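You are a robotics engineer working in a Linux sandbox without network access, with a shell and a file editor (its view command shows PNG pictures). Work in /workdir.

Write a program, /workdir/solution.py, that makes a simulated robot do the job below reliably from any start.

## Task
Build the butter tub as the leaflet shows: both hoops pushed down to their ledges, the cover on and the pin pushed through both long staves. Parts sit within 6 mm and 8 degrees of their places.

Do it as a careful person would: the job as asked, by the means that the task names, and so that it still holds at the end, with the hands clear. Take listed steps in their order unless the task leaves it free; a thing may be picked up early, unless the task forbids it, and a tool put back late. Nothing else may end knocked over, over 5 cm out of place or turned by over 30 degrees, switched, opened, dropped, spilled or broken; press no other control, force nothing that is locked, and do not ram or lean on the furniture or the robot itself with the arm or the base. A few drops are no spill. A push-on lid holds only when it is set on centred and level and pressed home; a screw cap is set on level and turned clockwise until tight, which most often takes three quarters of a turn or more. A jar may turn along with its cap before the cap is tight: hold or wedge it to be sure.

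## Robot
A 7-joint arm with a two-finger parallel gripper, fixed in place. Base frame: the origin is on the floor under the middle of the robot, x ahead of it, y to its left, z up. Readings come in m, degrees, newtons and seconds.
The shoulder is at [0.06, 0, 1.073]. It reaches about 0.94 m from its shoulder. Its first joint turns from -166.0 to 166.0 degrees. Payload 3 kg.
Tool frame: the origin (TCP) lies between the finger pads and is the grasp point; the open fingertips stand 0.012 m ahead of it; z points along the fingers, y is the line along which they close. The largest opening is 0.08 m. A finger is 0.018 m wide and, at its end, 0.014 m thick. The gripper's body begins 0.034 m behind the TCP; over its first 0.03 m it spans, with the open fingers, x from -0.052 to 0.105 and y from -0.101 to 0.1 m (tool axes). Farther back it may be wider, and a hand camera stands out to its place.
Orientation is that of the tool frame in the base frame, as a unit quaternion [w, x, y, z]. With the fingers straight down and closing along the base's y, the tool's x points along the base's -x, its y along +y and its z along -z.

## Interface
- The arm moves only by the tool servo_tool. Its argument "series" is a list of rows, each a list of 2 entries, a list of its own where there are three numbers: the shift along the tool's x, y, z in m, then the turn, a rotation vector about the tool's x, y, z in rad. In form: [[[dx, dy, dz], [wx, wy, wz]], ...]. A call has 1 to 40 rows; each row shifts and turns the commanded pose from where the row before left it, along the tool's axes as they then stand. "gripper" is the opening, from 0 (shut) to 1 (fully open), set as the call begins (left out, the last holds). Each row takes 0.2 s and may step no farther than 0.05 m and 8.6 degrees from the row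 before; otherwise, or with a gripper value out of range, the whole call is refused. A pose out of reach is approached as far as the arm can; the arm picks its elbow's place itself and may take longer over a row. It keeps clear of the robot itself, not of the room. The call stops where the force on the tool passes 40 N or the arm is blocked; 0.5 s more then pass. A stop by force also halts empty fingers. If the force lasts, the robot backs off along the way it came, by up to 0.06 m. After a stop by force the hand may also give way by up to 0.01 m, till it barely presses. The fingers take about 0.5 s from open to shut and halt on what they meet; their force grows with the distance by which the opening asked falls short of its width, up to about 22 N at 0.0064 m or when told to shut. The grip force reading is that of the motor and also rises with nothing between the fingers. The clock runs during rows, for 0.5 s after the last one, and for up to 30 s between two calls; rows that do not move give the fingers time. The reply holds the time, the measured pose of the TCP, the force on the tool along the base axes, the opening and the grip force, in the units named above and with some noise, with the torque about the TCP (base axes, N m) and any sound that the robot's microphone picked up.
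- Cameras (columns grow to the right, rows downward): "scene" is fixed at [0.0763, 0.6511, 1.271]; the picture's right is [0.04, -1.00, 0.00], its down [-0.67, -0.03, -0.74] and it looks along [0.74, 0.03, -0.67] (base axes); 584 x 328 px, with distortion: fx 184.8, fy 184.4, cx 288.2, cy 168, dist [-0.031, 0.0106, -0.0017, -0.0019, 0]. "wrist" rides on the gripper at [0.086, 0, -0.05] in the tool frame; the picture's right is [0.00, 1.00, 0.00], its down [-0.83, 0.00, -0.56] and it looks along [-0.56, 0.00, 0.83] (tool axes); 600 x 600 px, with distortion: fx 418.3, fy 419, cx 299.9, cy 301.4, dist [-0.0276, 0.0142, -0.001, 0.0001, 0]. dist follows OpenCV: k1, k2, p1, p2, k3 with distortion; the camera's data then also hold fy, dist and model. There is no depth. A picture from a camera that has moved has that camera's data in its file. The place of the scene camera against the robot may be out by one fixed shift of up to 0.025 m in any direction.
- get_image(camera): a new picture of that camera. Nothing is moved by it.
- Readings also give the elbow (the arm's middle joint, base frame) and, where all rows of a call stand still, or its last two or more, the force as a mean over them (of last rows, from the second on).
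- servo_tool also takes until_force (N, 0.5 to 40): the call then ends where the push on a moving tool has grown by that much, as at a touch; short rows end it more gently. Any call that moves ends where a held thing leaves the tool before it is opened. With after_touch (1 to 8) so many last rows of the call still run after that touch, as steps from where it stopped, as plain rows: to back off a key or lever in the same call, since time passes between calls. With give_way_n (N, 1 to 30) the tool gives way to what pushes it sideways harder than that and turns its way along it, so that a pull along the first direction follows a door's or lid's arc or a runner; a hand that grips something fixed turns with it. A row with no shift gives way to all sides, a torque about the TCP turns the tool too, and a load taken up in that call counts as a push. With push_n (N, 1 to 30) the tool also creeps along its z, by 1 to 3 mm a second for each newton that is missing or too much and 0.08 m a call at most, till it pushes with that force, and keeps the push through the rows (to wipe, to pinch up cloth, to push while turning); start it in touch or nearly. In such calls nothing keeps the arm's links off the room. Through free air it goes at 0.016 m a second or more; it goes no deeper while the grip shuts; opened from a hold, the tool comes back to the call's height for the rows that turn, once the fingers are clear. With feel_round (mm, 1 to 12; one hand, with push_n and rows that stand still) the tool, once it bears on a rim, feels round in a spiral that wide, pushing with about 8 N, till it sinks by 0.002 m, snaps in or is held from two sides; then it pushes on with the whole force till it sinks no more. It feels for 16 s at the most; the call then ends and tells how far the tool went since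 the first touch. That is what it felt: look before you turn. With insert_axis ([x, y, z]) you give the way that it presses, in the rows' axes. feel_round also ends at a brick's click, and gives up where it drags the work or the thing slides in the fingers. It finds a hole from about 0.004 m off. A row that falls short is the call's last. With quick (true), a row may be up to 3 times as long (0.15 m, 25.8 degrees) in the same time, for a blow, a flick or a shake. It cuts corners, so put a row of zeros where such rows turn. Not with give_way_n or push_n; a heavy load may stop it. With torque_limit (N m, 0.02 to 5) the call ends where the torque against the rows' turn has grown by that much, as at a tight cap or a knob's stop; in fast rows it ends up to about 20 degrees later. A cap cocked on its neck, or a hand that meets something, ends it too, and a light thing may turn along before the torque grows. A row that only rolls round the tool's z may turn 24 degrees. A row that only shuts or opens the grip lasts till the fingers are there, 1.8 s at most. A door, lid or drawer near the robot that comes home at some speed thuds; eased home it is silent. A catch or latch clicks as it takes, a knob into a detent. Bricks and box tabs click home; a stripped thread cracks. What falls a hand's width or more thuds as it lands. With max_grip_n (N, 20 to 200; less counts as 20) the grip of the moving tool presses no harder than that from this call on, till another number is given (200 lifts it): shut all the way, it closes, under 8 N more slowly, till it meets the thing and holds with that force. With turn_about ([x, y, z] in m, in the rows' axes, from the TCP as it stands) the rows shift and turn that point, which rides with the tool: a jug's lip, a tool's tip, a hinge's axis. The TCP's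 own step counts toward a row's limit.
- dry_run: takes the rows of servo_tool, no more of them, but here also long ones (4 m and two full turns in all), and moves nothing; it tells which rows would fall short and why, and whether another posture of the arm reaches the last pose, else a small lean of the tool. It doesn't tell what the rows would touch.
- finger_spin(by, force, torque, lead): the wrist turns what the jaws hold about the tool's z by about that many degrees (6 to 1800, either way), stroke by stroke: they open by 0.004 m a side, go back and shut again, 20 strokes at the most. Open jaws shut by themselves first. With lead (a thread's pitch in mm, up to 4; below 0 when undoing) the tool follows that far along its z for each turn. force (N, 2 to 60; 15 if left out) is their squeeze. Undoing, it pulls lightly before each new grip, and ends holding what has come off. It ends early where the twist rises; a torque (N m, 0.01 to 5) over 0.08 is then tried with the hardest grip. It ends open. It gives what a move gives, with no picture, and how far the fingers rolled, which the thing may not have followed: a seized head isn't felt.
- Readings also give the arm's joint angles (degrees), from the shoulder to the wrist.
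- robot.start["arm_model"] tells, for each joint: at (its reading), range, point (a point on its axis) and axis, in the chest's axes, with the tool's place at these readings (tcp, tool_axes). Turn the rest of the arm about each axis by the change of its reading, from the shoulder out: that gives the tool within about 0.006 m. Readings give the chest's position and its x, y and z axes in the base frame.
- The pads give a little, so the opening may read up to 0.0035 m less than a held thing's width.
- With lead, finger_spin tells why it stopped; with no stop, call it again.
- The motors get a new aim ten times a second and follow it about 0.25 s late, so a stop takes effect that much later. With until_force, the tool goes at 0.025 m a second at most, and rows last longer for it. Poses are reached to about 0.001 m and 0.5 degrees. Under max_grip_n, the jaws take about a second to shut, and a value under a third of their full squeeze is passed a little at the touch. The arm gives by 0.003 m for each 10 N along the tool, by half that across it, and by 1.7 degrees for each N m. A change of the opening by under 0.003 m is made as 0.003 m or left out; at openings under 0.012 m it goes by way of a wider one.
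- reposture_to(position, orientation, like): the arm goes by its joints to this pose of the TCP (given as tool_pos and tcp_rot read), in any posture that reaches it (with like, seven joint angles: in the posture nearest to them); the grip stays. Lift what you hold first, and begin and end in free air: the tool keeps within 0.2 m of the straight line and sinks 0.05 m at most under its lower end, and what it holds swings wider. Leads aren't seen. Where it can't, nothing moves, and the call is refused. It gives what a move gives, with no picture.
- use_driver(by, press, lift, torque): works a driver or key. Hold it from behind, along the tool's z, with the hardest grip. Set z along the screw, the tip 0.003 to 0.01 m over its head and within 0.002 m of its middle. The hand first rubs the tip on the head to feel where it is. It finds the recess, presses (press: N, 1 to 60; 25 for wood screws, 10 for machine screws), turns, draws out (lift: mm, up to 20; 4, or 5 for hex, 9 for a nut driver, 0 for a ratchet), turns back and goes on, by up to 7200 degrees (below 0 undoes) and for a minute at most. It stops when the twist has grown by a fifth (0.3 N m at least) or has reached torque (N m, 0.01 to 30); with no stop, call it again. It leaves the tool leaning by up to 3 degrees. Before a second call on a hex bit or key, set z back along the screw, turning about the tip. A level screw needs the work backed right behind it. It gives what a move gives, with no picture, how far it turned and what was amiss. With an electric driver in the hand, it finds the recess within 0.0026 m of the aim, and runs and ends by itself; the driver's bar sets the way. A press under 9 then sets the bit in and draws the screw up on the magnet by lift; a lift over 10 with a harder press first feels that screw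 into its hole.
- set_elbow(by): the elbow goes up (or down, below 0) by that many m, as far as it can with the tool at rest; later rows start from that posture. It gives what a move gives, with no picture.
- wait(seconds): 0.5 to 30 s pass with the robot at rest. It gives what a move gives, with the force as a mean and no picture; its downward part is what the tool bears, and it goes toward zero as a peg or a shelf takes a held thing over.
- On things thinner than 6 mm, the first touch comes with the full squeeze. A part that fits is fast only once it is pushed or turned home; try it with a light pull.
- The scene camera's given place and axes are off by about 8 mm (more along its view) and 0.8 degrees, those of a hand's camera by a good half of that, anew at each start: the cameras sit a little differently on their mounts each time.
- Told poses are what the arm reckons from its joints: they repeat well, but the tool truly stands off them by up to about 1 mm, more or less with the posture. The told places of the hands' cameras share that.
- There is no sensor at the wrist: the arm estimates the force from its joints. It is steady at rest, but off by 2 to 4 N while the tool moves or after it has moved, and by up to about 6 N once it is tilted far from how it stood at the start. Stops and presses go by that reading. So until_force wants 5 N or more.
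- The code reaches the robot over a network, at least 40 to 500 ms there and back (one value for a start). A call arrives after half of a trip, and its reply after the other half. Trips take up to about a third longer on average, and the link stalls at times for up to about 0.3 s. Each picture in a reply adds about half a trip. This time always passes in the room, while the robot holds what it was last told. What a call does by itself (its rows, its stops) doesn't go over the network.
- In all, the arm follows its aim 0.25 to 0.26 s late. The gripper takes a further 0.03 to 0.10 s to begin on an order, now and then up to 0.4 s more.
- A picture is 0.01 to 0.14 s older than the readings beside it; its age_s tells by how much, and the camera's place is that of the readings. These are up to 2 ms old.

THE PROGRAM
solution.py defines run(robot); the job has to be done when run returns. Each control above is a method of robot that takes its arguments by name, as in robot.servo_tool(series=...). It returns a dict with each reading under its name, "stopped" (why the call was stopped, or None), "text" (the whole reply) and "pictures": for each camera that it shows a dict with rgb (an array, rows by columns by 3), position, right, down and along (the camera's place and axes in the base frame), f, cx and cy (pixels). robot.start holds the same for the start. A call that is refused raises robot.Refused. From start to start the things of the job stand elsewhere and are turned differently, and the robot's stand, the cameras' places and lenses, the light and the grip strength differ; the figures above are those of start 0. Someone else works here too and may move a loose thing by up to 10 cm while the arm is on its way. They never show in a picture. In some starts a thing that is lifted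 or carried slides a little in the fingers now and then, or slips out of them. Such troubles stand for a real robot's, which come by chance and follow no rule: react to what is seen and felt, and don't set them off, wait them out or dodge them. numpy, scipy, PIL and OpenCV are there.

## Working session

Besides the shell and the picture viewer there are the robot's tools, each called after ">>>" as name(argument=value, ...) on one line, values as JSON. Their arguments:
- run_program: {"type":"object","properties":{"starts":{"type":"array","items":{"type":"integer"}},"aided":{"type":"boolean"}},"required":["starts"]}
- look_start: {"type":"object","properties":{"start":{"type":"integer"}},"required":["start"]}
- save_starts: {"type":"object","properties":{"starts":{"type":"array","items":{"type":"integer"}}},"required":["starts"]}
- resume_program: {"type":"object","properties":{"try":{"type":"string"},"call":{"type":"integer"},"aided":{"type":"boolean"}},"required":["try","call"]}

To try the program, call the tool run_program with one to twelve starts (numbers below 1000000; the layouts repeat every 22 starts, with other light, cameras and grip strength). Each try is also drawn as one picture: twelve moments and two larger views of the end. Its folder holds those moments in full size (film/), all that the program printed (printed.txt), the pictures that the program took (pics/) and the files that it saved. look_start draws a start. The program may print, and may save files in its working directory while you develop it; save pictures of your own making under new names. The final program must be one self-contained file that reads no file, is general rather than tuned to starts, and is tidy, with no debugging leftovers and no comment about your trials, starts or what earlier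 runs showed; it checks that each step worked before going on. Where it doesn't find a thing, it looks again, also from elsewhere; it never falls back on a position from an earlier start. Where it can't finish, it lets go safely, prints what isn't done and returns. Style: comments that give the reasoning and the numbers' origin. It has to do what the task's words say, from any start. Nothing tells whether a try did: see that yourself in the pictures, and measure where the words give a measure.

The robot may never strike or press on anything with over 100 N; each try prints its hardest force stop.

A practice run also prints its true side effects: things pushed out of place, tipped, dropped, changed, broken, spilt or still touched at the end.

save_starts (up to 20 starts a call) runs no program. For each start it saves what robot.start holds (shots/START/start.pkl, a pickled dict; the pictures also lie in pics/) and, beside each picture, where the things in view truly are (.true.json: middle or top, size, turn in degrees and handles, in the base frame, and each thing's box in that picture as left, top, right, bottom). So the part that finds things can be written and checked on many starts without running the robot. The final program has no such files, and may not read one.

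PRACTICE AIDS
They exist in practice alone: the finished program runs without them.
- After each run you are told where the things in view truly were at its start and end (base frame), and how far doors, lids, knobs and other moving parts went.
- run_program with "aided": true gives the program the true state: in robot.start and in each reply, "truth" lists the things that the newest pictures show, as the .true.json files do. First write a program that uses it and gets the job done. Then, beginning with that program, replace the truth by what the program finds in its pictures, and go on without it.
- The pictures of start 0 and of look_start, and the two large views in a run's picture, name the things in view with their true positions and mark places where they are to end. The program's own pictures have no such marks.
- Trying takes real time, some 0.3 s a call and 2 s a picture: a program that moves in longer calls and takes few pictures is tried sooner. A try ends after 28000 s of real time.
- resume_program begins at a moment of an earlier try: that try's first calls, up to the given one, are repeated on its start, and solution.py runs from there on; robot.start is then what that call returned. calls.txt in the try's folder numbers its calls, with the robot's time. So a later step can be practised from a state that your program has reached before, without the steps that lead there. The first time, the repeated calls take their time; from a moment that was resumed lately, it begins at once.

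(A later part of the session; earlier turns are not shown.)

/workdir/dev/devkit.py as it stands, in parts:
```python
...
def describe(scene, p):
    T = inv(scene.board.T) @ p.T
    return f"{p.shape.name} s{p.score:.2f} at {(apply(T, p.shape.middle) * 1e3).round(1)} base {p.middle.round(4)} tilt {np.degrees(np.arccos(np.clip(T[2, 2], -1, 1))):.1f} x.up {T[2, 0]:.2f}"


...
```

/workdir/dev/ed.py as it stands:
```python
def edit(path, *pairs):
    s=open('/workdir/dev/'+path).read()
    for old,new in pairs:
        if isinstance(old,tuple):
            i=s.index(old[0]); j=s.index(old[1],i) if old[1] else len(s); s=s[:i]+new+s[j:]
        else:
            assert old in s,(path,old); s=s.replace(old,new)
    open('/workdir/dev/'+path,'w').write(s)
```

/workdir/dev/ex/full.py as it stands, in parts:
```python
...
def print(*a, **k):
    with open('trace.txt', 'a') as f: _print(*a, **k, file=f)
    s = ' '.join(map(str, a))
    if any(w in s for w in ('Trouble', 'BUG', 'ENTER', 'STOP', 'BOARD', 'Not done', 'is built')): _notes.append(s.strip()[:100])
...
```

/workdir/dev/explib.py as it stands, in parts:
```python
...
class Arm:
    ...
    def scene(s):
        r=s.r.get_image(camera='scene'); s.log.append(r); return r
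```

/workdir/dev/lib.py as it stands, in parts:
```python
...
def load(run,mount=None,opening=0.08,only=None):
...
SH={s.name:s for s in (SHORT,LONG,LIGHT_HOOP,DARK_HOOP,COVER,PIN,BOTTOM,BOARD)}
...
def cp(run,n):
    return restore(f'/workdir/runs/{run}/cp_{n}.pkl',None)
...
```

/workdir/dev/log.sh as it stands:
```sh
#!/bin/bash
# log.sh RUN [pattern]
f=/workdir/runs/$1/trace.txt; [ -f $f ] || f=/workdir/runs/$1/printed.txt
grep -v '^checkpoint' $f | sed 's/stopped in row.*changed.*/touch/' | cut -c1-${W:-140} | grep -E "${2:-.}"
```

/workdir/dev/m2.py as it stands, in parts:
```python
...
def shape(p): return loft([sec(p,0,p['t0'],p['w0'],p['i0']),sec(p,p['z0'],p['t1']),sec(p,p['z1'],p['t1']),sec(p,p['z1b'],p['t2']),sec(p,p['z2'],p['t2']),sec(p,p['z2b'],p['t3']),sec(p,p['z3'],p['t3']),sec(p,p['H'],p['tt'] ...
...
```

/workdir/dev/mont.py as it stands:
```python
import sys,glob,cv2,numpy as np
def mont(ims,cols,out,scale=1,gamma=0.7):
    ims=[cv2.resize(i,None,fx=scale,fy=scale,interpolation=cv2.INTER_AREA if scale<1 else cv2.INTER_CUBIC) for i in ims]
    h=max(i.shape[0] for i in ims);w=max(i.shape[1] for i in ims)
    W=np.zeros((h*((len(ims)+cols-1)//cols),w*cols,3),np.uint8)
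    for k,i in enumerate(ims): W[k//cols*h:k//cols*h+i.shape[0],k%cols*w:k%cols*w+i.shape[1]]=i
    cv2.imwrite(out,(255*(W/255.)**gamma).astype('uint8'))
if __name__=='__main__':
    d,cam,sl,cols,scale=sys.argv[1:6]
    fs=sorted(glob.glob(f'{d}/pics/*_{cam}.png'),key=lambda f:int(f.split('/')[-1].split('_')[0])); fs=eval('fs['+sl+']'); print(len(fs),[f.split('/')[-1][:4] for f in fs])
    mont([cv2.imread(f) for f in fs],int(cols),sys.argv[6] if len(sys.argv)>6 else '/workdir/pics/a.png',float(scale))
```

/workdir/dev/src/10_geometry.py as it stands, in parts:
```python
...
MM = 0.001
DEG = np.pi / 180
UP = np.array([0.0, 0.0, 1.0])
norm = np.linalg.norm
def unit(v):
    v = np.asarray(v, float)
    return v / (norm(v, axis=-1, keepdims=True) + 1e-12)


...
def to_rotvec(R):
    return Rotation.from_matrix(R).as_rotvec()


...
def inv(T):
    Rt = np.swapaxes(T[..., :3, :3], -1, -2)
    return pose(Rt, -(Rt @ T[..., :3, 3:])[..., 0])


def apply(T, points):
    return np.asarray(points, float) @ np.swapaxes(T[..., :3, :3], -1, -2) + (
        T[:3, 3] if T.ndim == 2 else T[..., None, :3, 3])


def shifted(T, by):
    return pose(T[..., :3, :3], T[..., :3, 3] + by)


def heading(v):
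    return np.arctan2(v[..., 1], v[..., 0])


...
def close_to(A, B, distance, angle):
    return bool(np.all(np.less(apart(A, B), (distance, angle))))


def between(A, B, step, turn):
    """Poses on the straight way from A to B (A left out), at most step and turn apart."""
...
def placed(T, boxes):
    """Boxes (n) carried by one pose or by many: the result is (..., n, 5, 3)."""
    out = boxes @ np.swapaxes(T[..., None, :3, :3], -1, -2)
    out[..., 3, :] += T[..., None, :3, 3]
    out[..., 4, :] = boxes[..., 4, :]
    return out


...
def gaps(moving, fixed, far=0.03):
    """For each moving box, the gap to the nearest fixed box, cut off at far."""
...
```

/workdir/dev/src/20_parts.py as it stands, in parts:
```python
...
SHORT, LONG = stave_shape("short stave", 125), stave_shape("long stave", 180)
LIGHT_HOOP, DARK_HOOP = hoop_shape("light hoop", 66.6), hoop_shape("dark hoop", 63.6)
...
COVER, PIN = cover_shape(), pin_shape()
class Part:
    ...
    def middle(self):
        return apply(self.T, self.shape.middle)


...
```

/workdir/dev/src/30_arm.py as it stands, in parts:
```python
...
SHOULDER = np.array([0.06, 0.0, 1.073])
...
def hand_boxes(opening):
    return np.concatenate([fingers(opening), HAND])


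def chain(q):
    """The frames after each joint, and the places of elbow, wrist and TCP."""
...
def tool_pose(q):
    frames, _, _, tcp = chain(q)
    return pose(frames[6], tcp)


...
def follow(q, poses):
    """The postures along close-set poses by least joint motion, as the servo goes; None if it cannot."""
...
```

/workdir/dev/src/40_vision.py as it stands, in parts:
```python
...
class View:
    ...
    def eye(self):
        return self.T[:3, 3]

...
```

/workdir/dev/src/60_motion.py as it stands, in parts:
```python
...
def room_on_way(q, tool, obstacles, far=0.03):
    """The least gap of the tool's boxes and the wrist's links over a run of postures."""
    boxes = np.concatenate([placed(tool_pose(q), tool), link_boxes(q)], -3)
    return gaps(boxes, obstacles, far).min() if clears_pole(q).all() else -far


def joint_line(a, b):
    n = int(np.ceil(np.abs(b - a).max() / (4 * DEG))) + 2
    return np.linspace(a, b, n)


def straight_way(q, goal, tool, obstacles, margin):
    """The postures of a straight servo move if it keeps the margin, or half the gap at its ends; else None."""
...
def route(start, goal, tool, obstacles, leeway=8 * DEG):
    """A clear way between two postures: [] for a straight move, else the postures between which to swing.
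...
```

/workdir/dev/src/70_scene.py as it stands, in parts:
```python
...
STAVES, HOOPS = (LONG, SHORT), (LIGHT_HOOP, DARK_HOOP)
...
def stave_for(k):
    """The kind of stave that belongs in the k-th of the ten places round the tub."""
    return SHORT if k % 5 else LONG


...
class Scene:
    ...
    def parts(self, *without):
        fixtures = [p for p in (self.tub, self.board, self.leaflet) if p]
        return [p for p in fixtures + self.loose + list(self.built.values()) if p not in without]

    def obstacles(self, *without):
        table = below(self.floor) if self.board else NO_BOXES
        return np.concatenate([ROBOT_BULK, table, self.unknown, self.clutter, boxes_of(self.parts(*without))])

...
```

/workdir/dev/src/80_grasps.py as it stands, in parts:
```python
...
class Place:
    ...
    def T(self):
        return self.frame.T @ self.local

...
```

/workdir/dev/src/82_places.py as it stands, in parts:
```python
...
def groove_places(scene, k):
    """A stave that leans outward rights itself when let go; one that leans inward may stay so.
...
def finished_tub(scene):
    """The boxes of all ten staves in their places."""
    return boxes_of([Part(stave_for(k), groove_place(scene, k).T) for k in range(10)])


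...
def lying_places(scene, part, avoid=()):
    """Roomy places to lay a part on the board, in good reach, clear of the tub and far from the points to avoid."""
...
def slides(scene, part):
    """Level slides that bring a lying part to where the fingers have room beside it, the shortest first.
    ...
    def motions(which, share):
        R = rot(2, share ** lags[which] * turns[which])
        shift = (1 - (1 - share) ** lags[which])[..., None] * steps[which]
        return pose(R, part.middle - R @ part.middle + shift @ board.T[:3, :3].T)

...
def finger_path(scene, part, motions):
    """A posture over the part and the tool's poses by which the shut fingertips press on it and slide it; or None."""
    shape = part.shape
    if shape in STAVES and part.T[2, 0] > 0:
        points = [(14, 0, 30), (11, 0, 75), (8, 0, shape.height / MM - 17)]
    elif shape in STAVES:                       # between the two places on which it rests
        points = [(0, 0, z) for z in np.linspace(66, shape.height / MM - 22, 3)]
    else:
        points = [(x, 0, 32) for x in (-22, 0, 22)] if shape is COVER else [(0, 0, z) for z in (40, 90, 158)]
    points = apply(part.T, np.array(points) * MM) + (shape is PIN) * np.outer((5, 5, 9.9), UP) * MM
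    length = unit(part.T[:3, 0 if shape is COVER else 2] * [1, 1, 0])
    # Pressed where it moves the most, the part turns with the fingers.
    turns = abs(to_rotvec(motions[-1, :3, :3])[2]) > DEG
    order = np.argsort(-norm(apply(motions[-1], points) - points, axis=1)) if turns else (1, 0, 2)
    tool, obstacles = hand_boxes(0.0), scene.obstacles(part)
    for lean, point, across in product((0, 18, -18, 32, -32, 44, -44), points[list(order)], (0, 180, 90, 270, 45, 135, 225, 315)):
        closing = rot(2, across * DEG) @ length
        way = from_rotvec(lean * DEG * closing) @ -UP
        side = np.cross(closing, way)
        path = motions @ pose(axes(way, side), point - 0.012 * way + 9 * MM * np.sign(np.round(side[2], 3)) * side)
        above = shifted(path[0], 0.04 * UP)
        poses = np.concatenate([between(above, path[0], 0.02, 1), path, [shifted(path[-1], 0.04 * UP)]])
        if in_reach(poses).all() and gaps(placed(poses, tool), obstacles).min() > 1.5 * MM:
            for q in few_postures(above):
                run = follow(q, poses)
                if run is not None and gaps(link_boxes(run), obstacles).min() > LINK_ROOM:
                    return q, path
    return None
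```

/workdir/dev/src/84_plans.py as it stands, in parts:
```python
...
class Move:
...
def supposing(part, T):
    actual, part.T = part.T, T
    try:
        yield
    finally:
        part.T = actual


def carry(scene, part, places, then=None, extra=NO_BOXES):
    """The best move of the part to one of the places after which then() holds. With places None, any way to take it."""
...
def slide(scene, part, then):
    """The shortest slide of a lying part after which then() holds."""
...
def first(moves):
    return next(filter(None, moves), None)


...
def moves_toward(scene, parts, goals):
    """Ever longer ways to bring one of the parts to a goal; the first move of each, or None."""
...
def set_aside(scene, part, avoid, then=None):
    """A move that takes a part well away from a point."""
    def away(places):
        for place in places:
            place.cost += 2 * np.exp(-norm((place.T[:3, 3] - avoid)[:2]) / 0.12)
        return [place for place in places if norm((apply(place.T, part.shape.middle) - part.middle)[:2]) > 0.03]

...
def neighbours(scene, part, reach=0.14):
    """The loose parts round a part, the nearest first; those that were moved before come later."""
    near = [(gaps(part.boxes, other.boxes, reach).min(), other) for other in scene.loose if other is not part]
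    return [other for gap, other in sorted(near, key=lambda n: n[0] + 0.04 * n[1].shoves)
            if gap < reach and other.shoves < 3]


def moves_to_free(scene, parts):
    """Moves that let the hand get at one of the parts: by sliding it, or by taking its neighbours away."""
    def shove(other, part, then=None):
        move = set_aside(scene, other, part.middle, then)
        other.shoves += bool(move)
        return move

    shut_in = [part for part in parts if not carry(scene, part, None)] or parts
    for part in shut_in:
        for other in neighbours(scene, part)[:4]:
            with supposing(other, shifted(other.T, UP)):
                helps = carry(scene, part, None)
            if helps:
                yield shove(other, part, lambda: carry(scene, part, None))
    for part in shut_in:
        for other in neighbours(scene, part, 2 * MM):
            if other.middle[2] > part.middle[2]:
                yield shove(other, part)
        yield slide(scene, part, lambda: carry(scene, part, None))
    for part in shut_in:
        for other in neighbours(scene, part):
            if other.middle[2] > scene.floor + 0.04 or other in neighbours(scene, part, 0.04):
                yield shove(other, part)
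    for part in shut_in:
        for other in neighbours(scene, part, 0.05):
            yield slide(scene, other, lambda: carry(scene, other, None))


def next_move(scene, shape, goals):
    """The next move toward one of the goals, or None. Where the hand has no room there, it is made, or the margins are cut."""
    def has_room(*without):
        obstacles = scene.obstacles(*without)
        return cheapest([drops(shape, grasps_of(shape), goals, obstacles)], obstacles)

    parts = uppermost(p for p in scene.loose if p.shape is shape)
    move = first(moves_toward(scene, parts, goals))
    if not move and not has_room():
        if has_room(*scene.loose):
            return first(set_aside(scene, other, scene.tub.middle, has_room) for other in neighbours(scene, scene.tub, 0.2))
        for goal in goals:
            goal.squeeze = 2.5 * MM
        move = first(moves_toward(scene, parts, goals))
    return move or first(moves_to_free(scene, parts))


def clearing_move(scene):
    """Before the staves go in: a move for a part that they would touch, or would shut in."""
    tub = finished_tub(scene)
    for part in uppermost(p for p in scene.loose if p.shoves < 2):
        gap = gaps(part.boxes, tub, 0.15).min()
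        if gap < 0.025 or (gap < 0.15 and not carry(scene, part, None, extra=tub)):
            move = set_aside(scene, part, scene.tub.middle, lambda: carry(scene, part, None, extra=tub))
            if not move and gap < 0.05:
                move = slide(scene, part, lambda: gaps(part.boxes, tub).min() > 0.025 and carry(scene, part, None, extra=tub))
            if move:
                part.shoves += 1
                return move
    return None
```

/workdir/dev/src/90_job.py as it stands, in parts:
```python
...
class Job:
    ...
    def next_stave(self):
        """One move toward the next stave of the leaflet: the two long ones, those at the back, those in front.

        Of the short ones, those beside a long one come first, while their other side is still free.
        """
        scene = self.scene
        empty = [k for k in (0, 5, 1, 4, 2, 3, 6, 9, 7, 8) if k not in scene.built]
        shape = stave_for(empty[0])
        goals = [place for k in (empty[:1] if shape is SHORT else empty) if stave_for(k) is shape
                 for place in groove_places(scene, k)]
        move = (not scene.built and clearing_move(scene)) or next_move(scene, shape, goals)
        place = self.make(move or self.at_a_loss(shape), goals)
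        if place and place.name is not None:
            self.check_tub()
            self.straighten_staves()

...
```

```bash
cd /workdir/dev; cat > e1.py <<'E'
from ed import edit
edit('src/84_plans.py',
(('def moves_to_free','def next_move'),'''def shove(scene, other, part, then=None):
    move = set_aside(scene, other, part.middle, then)
    other.shoves += bool(move)
    return move


def making_room(scene, part, wanted):
    """A move for a neighbour without which wanted() would find a move for the part."""
    for other in neighbours(scene, part)[:4]:
        with supposing(other, shifted(other.T, UP)):
            helps = wanted()
        move = helps and shove(scene, other, part, wanted)
        if move:
            return move
    return None


def moves_to_free(scene, parts):
    """Moves that let the hand get at one of the parts: by sliding it, or by taking its neighbours away."""
    def freeing_slide(part):
        return slide(scene, part, lambda: carry(scene, part, None))

    shut_in = [part for part in parts if not carry(scene, part, None)] or parts
    for part in shut_in:
        yield making_room(scene, part, partial(carry, scene, part, None))
    for part in shut_in:
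        for other in neighbours(scene, part, 2 * MM):
            if other.middle[2] > part.middle[2]:
                yield shove(scene, other, part)
        yield freeing_slide(part)
    for part in shut_in:
        yield making_room(scene, part, partial(freeing_slide, part))
    for part in shut_in:
        for other in neighbours(scene, part):
            if other.middle[2] > scene.floor + 0.04 or other in neighbours(scene, part, 0.04):
                yield shove(scene, other, part)
    for part in shut_in:
        for other in neighbours(scene, part, 0.05):
            yield freeing_slide(other)


'''),
(('def clearing_move',None),'''def clearing_move(scene):
    """A move for a part that the tub's staves would touch, or would shut in, while there is still room to get at it."""
    tub = finished_tub(scene)

    def stays_free(part):
        return gaps(part.boxes, tub).min() > 0.025 and carry(scene, part, None, extra=tub)

    def way_clear(part, near):
        then = partial(stays_free, part)
        return set_aside(scene, part, scene.tub.middle, then) or (near and slide(scene, part, then))

    for part in uppermost(p for p in scene.loose if p.shoves < 3):
        gap = gaps(part.boxes, tub, 0.15).min()
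        if gap < 0.15 and not stays_free(part):
            move = way_clear(part, gap < 0.05)
            part.shoves += bool(move)
            move = move or (gap < 0.05 and making_room(scene, part, partial(way_clear, part, True)))
            if move:
                return move
    return None
'''))
edit('src/90_job.py',("move = (not scene.built and clearing_move(scene)) or next_move(scene, shape, goals)","move = clearing_move(scene) or next_move(scene, shape, goals)"))
edit('src/82_places.py',
("""    if shape in STAVES and part.T[2, 0] > 0:
        points = [(14, 0, 30), (11, 0, 75), (8, 0, shape.height / MM - 17)]
    elif shape in STAVES:                       # between the two places on which it rests
        points = [(0, 0, z) for z in np.linspace(66, shape.height / MM - 22, 3)]
    else:
        points = [(x, 0, 32) for x in (-22, 0, 22)] if shape is COVER else [(0, 0, z) for z in (40, 90, 158)]
    points = apply(part.T, np.array(points) * MM) + (shape is PIN) * np.outer((5, 5, 9.9), UP) * MM
""","""    # Three points to press on, and for a stave two more at its ends, in case the hand has no room there.
    if shape in STAVES and part.T[2, 0] > 0:
        points = [(14, 0, 30), (11, 0, 75), (8, 0, shape.height / MM - 17), (14, 0, 10)]
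    elif shape in STAVES:                       # between the two places on which it rests
        points = [(0, 0, z) for z in (*np.linspace(66, shape.height / MM - 22, 3), 45, shape.height / MM - 8)]
    else:
        points = [(x, 0, 32) for x in (-22, 0, 22)] if shape is COVER else [(0, 0, z) for z in (40, 90, 158)]
    points = apply(part.T, np.array(points) * MM) + (np.outer((5, 5, 9.9), UP) * MM if shape is PIN else 0)
"""),
("""    order = np.argsort(-norm(apply(motions[-1], points) - points, axis=1)) if turns else (1, 0, 2)
""","""    order = np.argsort(-norm(apply(motions[-1], points) - points, axis=1)[:3]) if turns else (1, 0, 2)
"""),
("""    for lean, point, across in product((0, 18, -18, 32, -32, 44, -44), points[list(order)], (0, 180, 90, 270, 45, 135, 225, 315)):
""","""    leans, turns = (0, 18, -18, 32, -32, 44, -44), (0, 180, 90, 270, 45, 135, 225, 315)
    for lean, point, across in [*product(leans, points[list(order)], turns), *product(leans, points[3:], turns)]:
"""),
("Three points to press on, and for a stave two more at its ends, in case the hand has no room there.","Three points to press on; for a stave also some nearer its ends, in case the hand has no room at those."),
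("""    turns = abs(to_rotvec(motions[-1, :3, :3])[2]) > DEG
""","""    turning = abs(to_rotvec(motions[-1, :3, :3])[2]) > DEG
"""),("[:3]) if turns else","[:3]) if turning else"))
E
python e1.py; cat > t4.py <<'E'
from lib import *
for n in (97,439,839,1384):
    job=cp('038_start15',n); sc=job.scene; B=inv(sc.board.T)
    for k in range(4):
        t=time.time(); m=clearing_move(sc)
        if not m: print('none',time.time()-t); break
        print(n,describe(sc,m.part),'->',(apply(B@m.end,m.part.shape.middle)*1e3).round(),'carry' if m.plan else 'slide',time.time()-t)
        m.part.T=m.end
E
python t4.py
```

```text
97 short stave s0.79 at [-124.7   92.2    6.3] base [0.5003 0.5483 0.7358] tilt 94.0 x.up -0.99 -> [-155. -135.   63.] carry 1.9680871963500977
97 short stave s0.67 at [15.2 99.8  6.7] base [0.6047 0.4547 0.7363] tilt 94.7 x.up -0.99 -> [-133.  161.   -4.] slide 0.814767599105835
97 long stave s0.71 at [-167.6  -74.3    5.5] base [0.3523 0.4609 0.735 ] tilt 92.8 x.up -1.00 -> [290. -50.   5.] carry 1.3790717124938965
none 0.7587385177612305
none 8.552192449569702
none 19.21998620033264
none 24.95146656036377
```

```bash
cd /workdir/dev; cat > t4.py <<'E'
from lib import *
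for n in (439,1384):
    job=cp('038_start15',n); sc=job.scene; B=inv(sc.board.T)
    part=min(sc.loose,key=lambda p:norm(apply(B,p.middle)-(0.015,0.1,0)))
    tub=finished_tub(sc)
    print(n,part.shoves,[describe(sc,o) for o in neighbours(sc,part)])
    print([(p.name,(apply(B,p.T[:3,3])*1e3).round(),round(p.cost,1)) for p in lying_places(sc,[p for p in sc.loose if p.shape is LIGHT_HOOP][0],[part.middle])])
    for other in neighbours(sc,part)[:2]:
      print('without',describe(sc,other))
      with supposing(other,shifted(other.T,UP)):
        t=time.time(); k=0; refused=[]
        for motions,end,sinks in slides(sc,part):
            if any(close_to(end, T, 0.015, 14 * DEG) for T in refused): continue
            refused.append(end)
            with supposing(part,end):
                g=gaps(part.boxes,tub).min(); c=g>0.025 and bool(carry(sc,part,None,extra=tub))
            fp=finger_path(sc,part,motions) if c else None
            if c: print('  ',k,(apply(B@end,part.shape.middle)*1e3).round(), round(to_rotvec(motions[-1,:3,:3])[2]/DEG), sinks, '%.0f'%(g*1e3), c, bool(fp))
            k+=1
            if k>20 or fp: break
        print(k,time.time()-t)
E
python t4.py
```

```text
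439 0 ['short stave s0.79 at [-124.7   92.2    6.3] base [0.5005 0.5498 0.7358] tilt 94.0 x.up -0.99', 'light hoop s0.63 at [174.8  24.6   8.4] base [0.6666 0.2915 0.738 ] tilt 0.2 x.up 0.00', 'long stave s0.65 at [-155.3    5.2   90.3] base [0.4177 0.5093 0.8198] tilt 0.2 x.up -0.00']
[(None, array([215.,  25.,   0.]), np.float64(2.4))]
without short stave s0.79 at [-124.7   92.2    6.3] base [0.5005 0.5498 0.7358] tilt 94.0 x.up -0.99
   11 [-188.  184.   -4.] 38 True 30 True False
   14 [-188.  184.   -4.] 22 True 30 True False
21 3.2162246704101562
without light hoop s0.63 at [174.8  24.6   8.4] base [0.6666 0.2915 0.738 ] tilt 0.2 x.up 0.00
   7 [121.  56.   6.] -38 False 26 True True
8 0.600550651550293
1384 0 ['light hoop s0.62 at [190.2 -24.9   8. ] base [0.6399 0.2425 0.7376] tilt 0.1 x.up -0.00']
[(None, array([190., -25.,   0.]), np.float64(2.3)), (None, array([240.,  50.,   0.]), np.float64(2.4))]
without light hoop s0.62 at [190.2 -24.9   8. ] base [0.6399 0.2425 0.7376] tilt 0.1 x.up -0.00
   4 [128.  78.   6.] -22 False 26 True False
   5 [128.  78.   6.] -38 False 30 True False
   9 [121.  56.   6.] -55 False 30 True False
   13 [172.  69.   6.] -22 False 30 True False
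   14 [-205.   90.    6.] 0 False 30 True False
   18 [172.  69.   6.] -38 False 30 True False
21 4.6586644649505615
```

```bash
cd /workdir/dev; cat > t4.py <<'E'
from lib import *
for n in (1384,):
    job=cp('038_start15',n); sc=job.scene; B=inv(sc.board.T)
    part=min(sc.loose,key=lambda p:norm(apply(B,p.middle)-(0.015,0.1,0)))
    print([(p.shape.name,(apply(B,p.middle)*1e3).round()) for p in sc.parts()])
    t=time.time(); k=0; refused=[]
    for motions,end,sinks in slides(sc,part):
        if any(close_to(end, T, 0.015, 14 * DEG) for T in refused): continue
        refused.append(end)
        fp=finger_path(sc,part,motions)
        with supposing(part,end): c=bool(carry(sc,part,None))
        if fp or k<10: print('  ',k,(apply(B@end,part.shape.middle)*1e3).round(), round(to_rotvec(motions[-1,:3,:3])[2]/DEG), sinks, c, bool(fp))
        k+=1
        if k>60: break
    print(k,time.time()-t)
    fp=finger_path(sc,part,np.array([np.eye(4)]*2)); print(fp and B@fp[1][0])
E
python t4.py
```

```text
[('tub bottom', array([-0., -0., 14.])), ('board', array([ -0., -50.,   5.])), ('leaflet', array([188., 312.,  79.])), ('light hoop', array([190., -25.,   8.])), ('dark hoop', array([ 330., -152.,    9.])), ('cover', array([442.,  28.,  13.])), ('short stave', array([ 15., 100.,   6.])), ('pin', array([ -14., -160.,   17.])), ('long stave', array([-62.,  -1.,  95.])), ('long stave', array([62.,  1., 95.])), ('short stave', array([49., 38., 68.])), ('short stave', array([-51.,  34.,  68.])), ('short stave', array([18., 59., 68.])), ('short stave', array([-21.,  58.,  68.])), ('short stave', array([-49., -38.,  68.])), ('short stave', array([ 50., -36.,  68.])), ('short stave', array([-17., -60.,  68.]))]
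   0 [93. 84.  6.] -10 False True False
   1 [69. 89.  6.] -10 False False False
   2 [93. 84.  6.] -38 False False False
   3 [93. 84.  6.] -55 False False False
   4 [89. 69.  6.] -38 False False False
   5 [66. 79.  6.] -22 False False False
   6 [93. 84.  6.] -72 False False False
   7 [-64.  84.   6.] 22 False True False
   8 [69. 89.  6.] -38 False False False
   9 [-205.   90.    6.] 0 False True False
34 15.63802194595337
None
```

```bash
cd /workdir/dev; cat > t5.py <<'E'
from lib import *
out=[]
def goals_for(sc):
    empty=[k for k in (0,5,1,4,2,3,6,9,7,8) if k not in sc.built]
    if not empty: return None,None
    shape=stave_for(empty[0])
    return shape,[place for k in (empty[:1] if shape is SHORT else empty) if stave_for(k) is shape for place in groove_places(sc,k)]
for run in sys.argv[2:]:
    for n in sorted(int(f.split('_')[-1][:-4]) for f in glob.glob(f'/workdir/runs/{run}/cp_*.pkl'))[:22]:
        sc=cp(run,n).scene
        shape,goals=goals_for(sc)
        if not shape: break
        parts=uppermost(p for p in sc.loose if p.shape is shape)
        m=first(moves_toward(sc,parts,goals))
        if not m: continue
        a,b=m.plan
        laden=np.concatenate([hand_boxes(a.width),placed(inv(a.grasp),m.part.shape.boxes)])
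        out.append((run,n,a.q_laden,b.q_laden,laden,sc.obstacles(m.part),sc.board.T,inv(a.grasp),m.part.shape.name,m.part.T[2,2],a.shallow))
pickle.dump(out,open(sys.argv[1],'wb')); print(len(out))
E
(python t5.py r1.pkl 038_start12 038_start13 038_start14 &  python t5.py r2.pkl 038_start16 038_start17 038_start15; wait)
cat > t6.py <<'E'
from lib import *
R=pickle.load(open('r1.pkl','rb'))+pickle.load(open('r2.pkl','rb'))
S=[]
for run,n,a,b,tool,obs,bT,grip,name,up,shallow in R:
    t=time.time(); stops=route(a,b,tool,obs); t=time.time()-t
    if stops==[]: Q=follow(a,between(tool_pose(a),tool_pose(b),0.02,8*DEG))
    else: Q=np.concatenate([joint_line(p,q) for p,q in zip([a]+stops,stops+[b])])
    M=apply(inv(bT)@tool_pose(Q)@grip,SH[name].middle[None])[:,0]*1e3
    e=apply(inv(bT)@tool_pose(np.array([a,b]))@grip,SH[name].middle[None])[:,0]*1e3
    print(run[4:],n,name[0],'up%.1f'%up,'sh' if shallow else '  ',len(stops),'ends',e.round().astype(int).tolist(),'maxh %.0f'%M[:,2].max(),'y %.0f..%.0f'%(M[:,1].min(),M[:,1].max()),'dq',(np.abs(a-b)/DEG).round().astype(int).tolist(),'%.1fs'%t)
    S.append((M[:,2].max(),M[:,1].min(),up))
S=np.array(S); print(np.percentile(S[S[:,2]<0.9,0],[25,50,75,90]),np.percentile(S[S[:,2]>0.9,0],[25,50,75,90]),np.percentile(S[:,1],[2,10,25]))
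E
python t6.py
```

```text
44
54
start12 90 l up0.0 sh 0 ends [[-501, -68, 63], [80, 0, 185]] maxh 185 y -65..-0 dq [75, 10, 4, 7, 36, 8, 147] 0.0s
start12 116 l up0.0 sh 2 ends [[-501, -68, 63], [80, 0, 185]] maxh 223 y -68..48 dq [75, 10, 4, 7, 36, 8, 147] 0.1s
start12 338 l up-0.0 sh 2 ends [[-420, -10, 67], [-375, 5, 135]] maxh 227 y -12..5 dq [18, 33, 9, 53, 55, 87, 71] 0.0s
start12 374 l up1.0    2 ends [[-320, 5, 150], [-80, 1, 185]] maxh 310 y 1..20 dq [23, 7, 1, 4, 1, 3, 22] 0.0s
start12 410 s up1.0    2 ends [[-374, -135, 123], [65, 48, 158]] maxh 378 y -135..59 dq [48, 21, 2, 37, 9, 17, 75] 0.0s
start12 444 s up1.0    2 ends [[-88, -123, 123], [-64, 49, 158]] maxh 318 y -123..55 dq [2, 23, 2, 40, 1, 18, 9] 0.0s
start12 478 s up1.0    2 ends [[-265, 4, 122], [26, 76, 158]] maxh 318 y 4..82 dq [31, 9, 4, 21, 2, 12, 84] 0.0s
start12 514 s up0.3 sh 2 ends [[-202, -32, 87], [-375, -135, 107]] maxh 207 y -140..-27 dq [9, 38, 37, 53, 70, 135, 144] 0.0s
start12 542 s up1.0    2 ends [[-375, -136, 123], [-23, 76, 158]] maxh 258 y -136..78 dq [37, 21, 2, 37, 0, 18, 34] 0.0s
start12 575 s up0.0 sh 2 ends [[253, -124, 67], [-375, -135, 107]] maxh 367 y -136..-40 dq [91, 12, 0, 11, 43, 59, 161] 0.1s
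start12 603 s up1.0    2 ends [[-374, -136, 122], [-66, -47, 158]] maxh 378 y -136..-36 dq [44, 12, 82, 9, 35, 10, 260] 0.1s
start12 663 s up-0.1 sh 2 ends [[-166, 88, 66], [-375, -135, 107]] maxh 226 y -136..93 dq [56, 10, 7, 3, 45, 67, 92] 0.0s
start12 687 s up1.0    2 ends [[-375, -135, 123], [64, -49, 158]] maxh 378 y -135..-15 dq [48, 5, 4, 12, 6, 5, 20] 0.0s
start12 723 s up-0.1 sh 2 ends [[-233, 99, 66], [-375, -135, 107]] maxh 327 y -136..99 dq [33, 13, 10, 8, 48, 81, 88] 0.0s
start12 729 s up-0.1 sh 2 ends [[-233, 98, 66], [215, -175, 56]] maxh 298 y -176..103 dq [31, 27, 9, 70, 13, 76, 207] 0.2s
start12 750 s up-0.1 sh 2 ends [[214, -175, 67], [-320, 4, 107]] maxh 407 y -175..27 dq [55, 26, 1, 40, 56, 49, 144] 0.1s
start12 758 s up-0.1 sh 0 ends [[214, -175, 66], [214, -176, 56]] maxh 56 y -176..-176 dq [11, 1, 10, 2, 5, 3, 6] 0.0s
start13 100 l up0.0    2 ends [[-337, -125, 89], [80, 0, 185]] maxh 235 y -125..34 dq [36, 45, 28, 85, 71, 110, 15] 0.0s
start13 125 l up0.0    2 ends [[-337, -125, 89], [80, 0, 185]] maxh 326 y -128..176 dq [124, 23, 68, 68, 166, 134, 87] 0.1s
start13 146 l up0.0    2 ends [[-337, -125, 89], [80, 0, 185]] maxh 326 y -128..176 dq [124, 23, 68, 68, 166, 134, 87] 0.1s
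start13 188 l up0.0    2 ends [[-205, 117, 67], [-80, 1, 185]] maxh 345 y 0..117 dq [68, 9, 79, 56, 19, 27, 131] 0.1s
start13 225 s up1.0    2 ends [[-196, -88, 123], [65, 49, 158]] maxh 378 y -88..60 dq [18, 27, 8, 46, 3, 25, 41] 0.1s
start13 265 s up1.0    2 ends [[-374, -136, 123], [-64, 49, 157]] maxh 318 y -136..55 dq [45, 24, 4, 42, 7, 30, 170] 0.0s
start13 299 s up1.0    2 ends [[-440, -132, 113], [22, 77, 158]] maxh 258 y -133..80 dq [50, 18, 5, 35, 1, 18, 113] 0.0s
start13 334 s up0.3    2 ends [[-239, 39, 85], [-155, -136, 107]] maxh 267 y -136..47 dq [36, 7, 2, 1, 53, 65, 13] 0.1s
start13 360 s up1.0    2 ends [[-155, -135, 122], [-25, 76, 158]] maxh 318 y -135..82 dq [4, 30, 15, 46, 6, 17, 65] 0.0s
start13 394 s up0.0    2 ends [[-469, 96, 27], [-155, -136, 107]] maxh 267 y -136..97 dq [58, 44, 1, 62, 94, 5, 109] 0.1s
start13 421 s up1.0    2 ends [[-156, -135, 122], [-64, -46, 158]] maxh 457 y -135..-22 dq [133, 24, 146, 12, 12, 3, 123] 0.1s
start13 469 s up-0.1 sh 2 ends [[88, -112, 66], [-210, -136, 107]] maxh 327 y -136..-90 dq [36, 33, 1, 45, 36, 27, 176] 0.1s
start13 496 s up1.0    0 ends [[-211, -135, 123], [64, -49, 158]] maxh 157 y -131..-49 dq [1, 15, 33, 19, 9, 8, 169] 0.0s
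start13 529 s up-0.2 sh 2 ends [[-438, -54, 64], [-375, -135, 107]] maxh 207 y -136..-54 dq [27, 7, 14, 1, 17, 44, 172] 0.0s
start13 554 s up1.0    0 ends [[-377, -136, 123], [-27, -76, 158]] maxh 158 y -133..-77 dq [42, 1, 6, 8, 1, 6, 62] 0.0s
start13 610 s up-0.1 sh 2 ends [[-332, 88, 66], [-375, -135, 107]] maxh 207 y -136..88 dq [37, 11, 1, 3, 39, 75, 112] 0.0s
start13 630 s up1.0    2 ends [[-375, -136, 123], [24, -75, 158]] maxh 378 y -136..-32 dq [48, 4, 6, 12, 1, 7, 19] 0.0s
start14 91 l up0.1    0 ends [[-158, -21, 95], [-80, 0, 185]] maxh 185 y -20..-0 dq [20, 17, 9, 28, 57, 73, 47] 0.0s
start14 123 l up0.0    3 ends [[-214, -151, 89], [79, -1, 185]] maxh 595 y -151..43 dq [117, 17, 47, 55, 40, 96, 12] 0.1s
start14 162 s up-0.0 sh 2 ends [[-254, -122, 88], [64, 48, 157]] maxh 332 y -122..70 dq [64, 24, 8, 65, 142, 48, 127] 0.1s
start14 168 s up0.0    2 ends [[-144, -130, 88], [-375, -135, 107]] maxh 157 y -136..-73 dq [9, 35, 42, 56, 50, 55, 166] 0.1s
start14 193 s up1.0    2 ends [[-375, -136, 122], [64, 48, 157]] maxh 377 y -136..61 dq [47, 9, 0, 22, 4, 25, 93] 0.0s
start14 227 s up0.0 sh 2 ends [[-254, -122, 88], [-65, 49, 157]] maxh 317 y -122..97 dq [67, 38, 57, 70, 69, 63, 179] 0.1s
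start14 242 s up0.0 sh 2 ends [[-254, -122, 89], [-65, 49, 157]] maxh 317 y -122..92 dq [65, 39, 57, 68, 69, 63, 179] 0.1s
start14 270 s up-0.0 sh 2 ends [[-219, -128, 89], [-65, 49, 157]] maxh 317 y -128..125 dq [2, 36, 14, 81, 126, 73, 160] 0.1s
start14 276 s up0.0    2 ends [[-219, -127, 89], [-155, -135, 107]] maxh 189 y -141..-92 dq [5, 17, 12, 36, 59, 95, 32] 0.1s
start14 295 s up1.0    2 ends [[-155, -136, 123], [-65, 49, 157]] maxh 377 y -136..62 dq [17, 21, 4, 36, 2, 18, 24] 0.0s
start14 328 s up0.1 sh 2 ends [[-391, -76, 76], [-210, -136, 107]] maxh 267 y -136..-76 dq [49, 40, 14, 51, 95, 28, 88] 0.0s
start14 355 s up1.0    2 ends [[-210, -136, 122], [23, 76, 158]] maxh 457 y -136..101 dq [27, 19, 2, 35, 0, 17, 102] 0.0s
start14 390 s up-0.1 sh 2 ends [[-395, 92, 66], [-155, -135, 107]] maxh 267 y -136..92 dq [18, 7, 4, 21, 48, 68, 28] 0.0s
start14 419 s up1.0    2 ends [[-154, -136, 123], [-25, 76, 157]] maxh 457 y -137..101 dq [13, 23, 6, 39, 0, 17, 233] 0.1s
start14 454 s up0.1 sh 2 ends [[-452, -30, 61], [-375, -135, 107]] maxh 207 y -140..-30 dq [5, 10, 27, 26, 44, 111, 11] 0.0s
start14 483 s up1.0    2 ends [[-374, -135, 123], [-65, -48, 157]] maxh 318 y -135..-44 dq [107, 11, 73, 21, 12, 16, 242] 0.0s
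start14 523 s up-0.0 sh 2 ends [[-448, -154, 60], [-265, -135, 107]] maxh 268 y -154..-87 dq [44, 11, 40, 26, 14, 78, 122] 0.0s
start14 530 s up-0.1 sh 2 ends [[-523, 34, 56], [390, -150, 56]] maxh 356 y -150..169 dq [90, 30, 2, 53, 9, 13, 19] 0.1s
start14 557 s up-0.1 sh 2 ends [[390, -149, 65], [-320, 5, 107]] maxh 407 y -150..31 dq [35, 11, 18, 12, 106, 35, 89] 0.1s
start14 585 s up1.0    2 ends [[-320, 5, 122], [63, -49, 158]] maxh 378 y -49..30 dq [37, 28, 2, 40, 8, 24, 173] 0.1s
start16 114 l up-0.1 sh 2 ends [[-419, 68, 65], [-80, 0, 185]] maxh 345 y -0..79 dq [63, 21, 19, 28, 84, 48, 28] 0.1s
start16 160 l up-0.1 sh 2 ends [[-419, 68, 65], [-80, 0, 185]] maxh 285 y -0..77 dq [62, 21, 19, 28, 84, 48, 28] 0.0s
start16 185 l up-0.1 sh 2 ends [[-440, -179, 45], [-80, 0, 185]] maxh 235 y -180..0 dq [73, 21, 6, 10, 139, 28, 82] 0.1s
start16 192 l up-0.1 sh 2 ends [[-440, -179, 45], [-80, 0, 185]] maxh 235 y -180..0 dq [73, 21, 6, 10, 139, 28, 82] 0.1s
start16 211 l up-0.1 sh 2 ends [[-440, -179, 45], [-80, 0, 185]] maxh 235 y -180..0 dq [73, 21, 6, 10, 139, 28, 82] 0.1s
start16 502 l up-0.1 sh 2 ends [[-420, 68, 65], [-320, -135, 135]] maxh 295 y -135..68 dq [14, 3, 5, 4, 10, 70, 93] 0.0s
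start16 611 l up-0.0 sh 0 ends [[305, -149, 80], [80, -3, 185]] maxh 185 y -141..-3 dq [73, 10, 10, 12, 111, 23, 85] 0.0s
start17 94 l up0.1    2 ends [[-354, -102, 104], [80, 0, 185]] maxh 185 y -102..-0 dq [91, 19, 28, 36, 29, 73, 247] 0.1s
start17 115 l up0.1    2 ends [[-354, -102, 104], [80, 0, 185]] maxh 185 y -102..-0 dq [91, 19, 28, 36, 29, 73, 247] 0.1s
start17 152 l up-0.1    2 ends [[-452, 88, 65], [-80, 2, 185]] maxh 285 y 1..92 dq [16, 28, 18, 45, 89, 40, 140] 0.0s
start17 186 s up0.0    2 ends [[-149, -124, 89], [-210, 5, 107]] maxh 157 y -124..5 dq [5, 44, 13, 73, 57, 98, 49] 0.0s
start17 230 s up-0.0    2 ends [[-151, -128, 89], [-210, 5, 107]] maxh 157 y -128..5 dq [6, 45, 12, 74, 56, 99, 51] 0.0s
start17 259 s up1.0    2 ends [[-210, 5, 123], [65, 48, 158]] maxh 378 y 5..72 dq [27, 7, 2, 20, 2, 25, 119] 0.0s
start17 294 s up-0.0    2 ends [[-374, -131, 89], [-210, 5, 107]] maxh 207 y -131..6 dq [2, 36, 10, 53, 57, 85, 98] 0.0s
start17 322 s up1.0    0 ends [[-210, 4, 123], [-64, 50, 158]] maxh 158 y 10..50 dq [16, 1, 1, 7, 1, 7, 23] 0.0s
start17 364 s up1.0    0 ends [[-209, 4, 123], [-64, 50, 158]] maxh 158 y 9..49 dq [16, 1, 1, 8, 1, 8, 23] 0.0s
start17 400 s up0.3    0 ends [[-274, -93, 85], [-375, -135, 107]] maxh 107 y -135..-98 dq [27, 27, 2, 48, 29, 84, 49] 0.0s
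start17 424 s up1.0    2 ends [[-374, -136, 122], [25, 76, 158]] maxh 318 y -136..82 dq [42, 12, 2, 24, 1, 13, 63] 0.0s
start17 458 s up-0.1 sh 2 ends [[-100, -163, 67], [-155, -135, 107]] maxh 227 y -163..-100 dq [18, 31, 5, 49, 92, 101, 2] 0.1s
start17 485 s up1.0    2 ends [[-155, -136, 123], [-24, 76, 158]] maxh 457 y -137..101 dq [15, 25, 2, 42, 1, 18, 236] 0.1s
start17 520 s up-0.2 sh 2 ends [[-457, 9, 60], [-375, -135, 107]] maxh 207 y -135..9 dq [11, 12, 4, 14, 18, 69, 123] 0.0s
start17 545 s up1.0    2 ends [[-375, -136, 123], [-66, -47, 157]] maxh 317 y -136..-41 dq [107, 5, 71, 8, 13, 1, 241] 0.0s
start17 586 s up0.0 sh 0 ends [[-463, -144, 58], [-375, -135, 107]] maxh 107 y -144..-135 dq [4, 23, 9, 48, 29, 103, 52] 0.0s
start17 622 s up1.0    2 ends [[-375, -135, 121], [64, -49, 158]] maxh 378 y -135..-17 dq [54, 8, 3, 5, 5, 0, 18] 0.0s
start17 658 s up-0.0    2 ends [[-300, 72, 66], [365, -150, 57]] maxh 357 y -151..78 dq [45, 1, 8, 0, 45, 16, 94] 0.1s
start17 702 s up-0.0 sh 2 ends [[-291, 85, 67], [-375, -135, 107]] maxh 267 y -135..85 dq [26, 15, 6, 19, 33, 73, 127] 0.0s
start17 727 s up1.0    2 ends [[-374, -135, 123], [-26, -75, 158]] maxh 378 y -135..-50 dq [27, 11, 13, 9, 0, 1, 249] 0.1s
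start17 781 s up0.0 sh 2 ends [[-359, 163, 57], [-320, -135, 107]] maxh 267 y -136..163 dq [8, 13, 35, 22, 82, 63, 132] 0.0s
start15 97 l up-0.0 sh 2 ends [[-168, -75, 65], [290, -50, 55]] maxh 215 y -123..-40 dq [6, 10, 33, 0, 42, 27, 193] 0.1s
start15 121 l up-0.0 sh 2 ends [[290, -50, 64], [-80, -1, 185]] maxh 345 y -50..5 dq [2, 1, 21, 11, 79, 71, 8] 0.0s
start15 261 l up-0.0 sh 2 ends [[-471, 85, 55], [290, -50, 55]] maxh 215 y -51..139 dq [73, 8, 3, 8, 33, 26, 125] 0.1s
start15 288 l up-0.0 sh 2 ends [[290, -49, 66], [-210, 5, 135]] maxh 435 y -50..40 dq [57, 18, 5, 37, 30, 84, 90] 0.1s
start15 418 l up-0.0 sh 2 ends [[-330, 83, 65], [-155, 5, 135]] maxh 295 y 4..83 dq [17, 6, 10, 7, 68, 61, 39] 0.0s
start15 439 l up1.0    2 ends [[-155, 5, 150], [80, -2, 185]] maxh 345 y -3..13 dq [24, 3, 2, 1, 0, 4, 23] 0.0s
start15 474 s up1.0    2 ends [[-154, -135, 124], [63, 49, 158]] maxh 378 y -135..62 dq [20, 25, 1, 44, 4, 19, 56] 0.1s
start15 510 s up1.0    2 ends [[-209, -136, 122], [-66, 47, 158]] maxh 378 y -136..59 dq [16, 26, 3, 48, 8, 35, 190] 0.0s
start15 544 s up0.3    2 ends [[-312, -105, 86], [-265, 5, 107]] maxh 157 y -105..5 dq [18, 12, 2, 26, 132, 29, 40] 0.0s
start15 574 s up1.0    2 ends [[-264, 5, 124], [22, 76, 158]] maxh 318 y 5..82 dq [24, 3, 1, 11, 1, 9, 81] 0.0s
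start15 630 s up0.0 sh 2 ends [[-370, -111, 86], [-210, -135, 107]] maxh 327 y -151..-111 dq [9, 21, 3, 24, 55, 79, 62] 0.0s
start15 655 s up1.0    2 ends [[-210, -135, 124], [-26, 75, 158]] maxh 378 y -135..87 dq [20, 24, 1, 43, 1, 20, 229] 0.1s
start15 689 s up-0.1 sh 2 ends [[177, -127, 67], [-155, -136, 107]] maxh 267 y -136..-119 dq [14, 11, 18, 11, 17, 18, 190] 0.1s
start15 718 s up1.0    2 ends [[-156, -135, 122], [-64, -50, 157]] maxh 377 y -135..-35 dq [71, 15, 61, 15, 24, 10, 32] 0.0s
start15 757 s up-0.2 sh 2 ends [[-436, -94, 65], [-265, -136, 107]] maxh 267 y -153..-94 dq [49, 40, 8, 55, 112, 24, 98] 0.0s
start15 784 s up1.0    0 ends [[-264, -135, 122], [66, -47, 158]] maxh 158 y -131..-47 dq [38, 2, 4, 0, 6, 11, 175] 0.0s
[207.3026 267.1992 323.6349 354.9076] [317.4202 377.4631 377.6151 417.5689] [-179.8311 -150.8945 -136.2472]
```

```bash
cd /workdir/dev; cat > t6.py <<'E'
from lib import *
R=pickle.load(open('r1.pkl','rb'))+pickle.load(open('r2.pkl','rb'))
def ways_up(q, tool, obstacles):
    T = tool_pose(q)
    inward = unit((SHOULDER - T[:3, 3]) * [1, 1, 0])
    found = [q]
    for rise in RISES:
        for pull in (0, 0.35, 0.8, -0.4):
            way = straight_way(q, shifted(T, rise * (UP + pull * inward)), tool, obstacles, 0.01)
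            if way is not None and room_on_way(way[-1], tool, obstacles) > 0.01:
                found.append(way[-1])
                break
    return found
def route(start, goal, tool, obstacles, leeway=8 * DEG):
    way = straight_way(start, tool_pose(goal), tool, obstacles, 0.02)
    if way is not None and np.abs(way[-1] - goal)[3:].max() < leeway:
        return []
    ups, downs = ways_up(start, tool, obstacles), ways_up(goal, tool, obstacles)
    pairs = sorted(product(ups, downs), key=lambda pair: ((chain(np.array(pair))[3][:,2]-0.72)**2).sum())
    over = [np.array([heading(chain(q)[3] - SHOULDER), -10 * DEG, 0, 95 * DEG, 0, 85 * DEG, q[6]]) for q in (start, goal)]
    routes = [[up, *vias, down] for vias in ([], [np.mean(over, 0)], over[:1], over[1:], over)
              for up, down in (pairs[::-1] if vias else pairs)]
    @lru_cache(maxsize=None)
    def leg_room(a, b):
        return room_on_way(joint_line(np.array(a), np.array(b)), tool, obstacles, 0.05)
    def room(stops):
        return min(leg_room(tuple(a), tuple(b)) for a, b in zip(stops, stops[1:]))
    stops = next((stops for stops in routes if room(stops) > M0), None) or max(routes, key=room)
    return stops if room(stops) > 0.015 else None
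for RISES,M0 in (((0.05, 0.1, 0.16, 0.22, 0.3),0.035),((0.03,0.06,0.09,0.12,0.15,0.19,0.24,0.3),0.035),((0.03,0.06,0.09,0.12,0.15,0.19,0.24,0.3),0.025),((0.03,0.06,0.09,0.12,0.15,0.19,0.24,0.3),0.018)):
  S=[];t=time.time()
  for run,n,a,b,tool,obs,bT,grip,name,up,shallow in R:
    stops=route(a,b,tool,obs)
    if stops==[]: Q=follow(a,between(tool_pose(a),tool_pose(b),0.02,8*DEG))
    else: Q=np.concatenate([joint_line(p,q) for p,q in zip([a]+stops,stops+[b])])
    M=apply(inv(bT)@tool_pose(Q)@grip,SH[name].middle[None])[:,0]*1e3
    S.append((M[:,2].max(),M[:,1].min(),up,M[:,2].mean()))
  S=np.array(S); print(np.percentile(S[S[:,2]<0.9,0],[25,50,75,90]),np.percentile(S[S[:,2]>0.9,0],[25,50,75,90]),S[:,3].mean(),time.time()-t)
E
python t6.py
```

```text
[185.0454 211.2702 268.5735 325.6999] [317.3823 317.6575 317.9349 377.4715] 186.84838018508626 4.989450931549072
[179.0395 206.6353 247.42   298.1026] [247.6739 307.6611 347.5196 347.6614] 182.30502519578553 8.279415845870972
[167.3863 186.7116 232.9356 298.1026] [240.1076 277.6972 293.0032 307.703 ] 169.6976379693053 7.986331224441528
[167.2696 185.111  224.367  287.9814] [209.5941 247.6078 277.8469 307.6848] 161.46977847336012 7.635112524032593
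```

```bash
cd /workdir/dev; W=150 ./log.sh 038_start15 | sed -n '/^\[288 /,/^\[396 /p' | head -70
```

```text
[288 t476 c60] MOVE long stave (290,-49,6) up [-1.    0.   -0.04] -> None (-210,5,90) c2.2
   update long stave True s0.90 2 [-0.2 -1.1 -0.2] [-0.2  0.3  4. ]
  take w40 at [-3.  1. 71.] way [ 0.94 -0.07 -0.34] down -0.92 shallow
   glance [-0.  -0.2  0. ]
   feel short 1.6 F [ 0.7 -1.4  4.4] None
   held s0.67   [305 t499 c60] in hand gap 39.1 True [0.4 0.6 0.5] [ 0.1  0.  -0.8]
   held s0.60   [311 t511 c61] in hand gap 39.1 True [-0.6  1.6  1.1] [ -0.2  -0.1 -10.6]
   held s0.62   [314 t514 c61] in hand gap 39.1 True [ 0.5 -0.1 -0. ] [-0.  -0.1 -0. ]
   feel short 21.2 F [ 1.7 -2.1  1.6] touch
  [316 t520 c61] ENTER FAILED
   held s0.65   [318 t521 c61] in hand gap 39.1 True [-0.8  0.9  0.1] [-0.1  0.3 -3.3]
   held s0.60   [321 t524 c61] in hand gap 39.1 True [-0.5  0.   0.3] [-0.   0.  -1.6]
   feel short 25.0 F [ 0.9 -2.6  2.4] touch
  [323 t528 c61] ENTER FAILED
   held s0.59   [326 t530 c62] in hand gap 38.9 True [-0.1 -0.3 -0.1] [0.  0.1 1.1]
   feel short 24.9 F [ 0.3 -2.6  1.5] touch
  [328 t536 c62] ENTER FAILED
   held s0.60   [330 t537 c62] in hand gap 38.9 True [ 0.1 -0.2  0.4] [-0.1  0.1 -0.5]
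   feel short 24.4 F [ 2.  -2.1  3. ] touch
  [332 t542 c62] ENTER FAILED
   held s0.61   [334 t543 c62] in hand gap 38.9 True [-0.2  0.  -0.4] [-0.   0.2 -0.1]
   feel short 24.6 F [-0.3 -2.9  1.2] touch
  [336 t548 c62] ENTER FAILED
   held s0.63   [338 t550 c62] in hand gap 38.9 True [ 0.  -0.9 -0.1] [-0.3  0.3  1.4]
   feel short 24.2 F [ 0.2 -3.1  2.1] touch
  [340 t555 c62] ENTER FAILED
[340 t555 c62] Trouble: the long stave does not go in
   held s0.59   [343 t557 c63] in hand gap 38.8 True [ 0.3 -0.8 -0.1] [-0.4  0.1  2.1]
   held s0.65   [346 t560 c63] in hand gap 38.8 True [ 0.1  0.1 -0. ] [ 0.1 -0.  -0.5]
   feel short 24.1 F [ 1.4 -2.9  1.8] touch
  [348 t565 c63] ENTER FAILED
   held s0.66   [350 t566 c63] in hand gap 38.8 True [-0.1 -0.3  0.2] [-0.2  0.1  0.1]
   feel short 24.0 F [ 0.6 -3.1  1.6] touch
  [352 t571 c63] ENTER FAILED
   held s0.69   [354 t572 c63] in hand gap 38.8 True [-0.4 -0.3  0.1] [-0.1  0.   0.3]
   feel short 24.3 F [ 1.1 -2.4  2.1] touch
  [356 t577 c63] ENTER FAILED
   held s0.62   [358 t578 c63] in hand gap 38.8 True [-0.2  0.3 -0.2] [-0.   0.2 -2.1]
   held s0.69   [361 t580 c63] in hand gap 38.8 True [0.2 0.  0.2] [ 0.  -0.1  1.1]
   feel short 24.1 F [ 0.9 -3.1  0.6] touch
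  [363 t586 c63] ENTER FAILED
   held s0.66   [365 t586 c64] in hand gap 38.6 True [-0.8 -0.4 -0.5] [-0.2  0.6 -1.2]
   feel short 23.7 F [ 0.3 -2.1  2.7] touch
  [367 t592 c64] ENTER FAILED
   held s0.66   [369 t593 c64] in hand gap 38.6 True [-0.2 -0.3  0.7] [-0.   0.2  0.3]
   feel short 24.0 F [ 1.1 -2.7  0.7] touch
  [371 t598 c64] ENTER FAILED
[371 t598 c64] Trouble: the long stave does not go in
   held s0.79   [376 t609 c65] in hand gap 38.6 True [ 1.4 -2.1  2.4] [-0.1  0.1 11.8]
   held s0.84   [379 t612 c65] in hand gap 38.6 True [-0.  -1.  -0.2] [-0.1 -0.   5.3]
   held s0.70   [383 t619 c65] in hand gap 38.6 True [ 0.7  0.1 -0.1] [ 0.1 -0.1 -1.5]
   feel short 2.4 F [-1.2  0.6  2.3] touch
   tub True s0.59 [ 0.3 -0.  -0. ] [ 0.  -0.   0.2]
   tub True s0.60 [0. 0. 0.] [ 0. -0.  0.]
  TUB doubt [] 5:0.75(-1.0,-0.1)
[396 t641 c66] MOVE long stave (-335,76,6) up [-1.    0.   -0.05] -> slide 0 (-327,84,5) cinf
```

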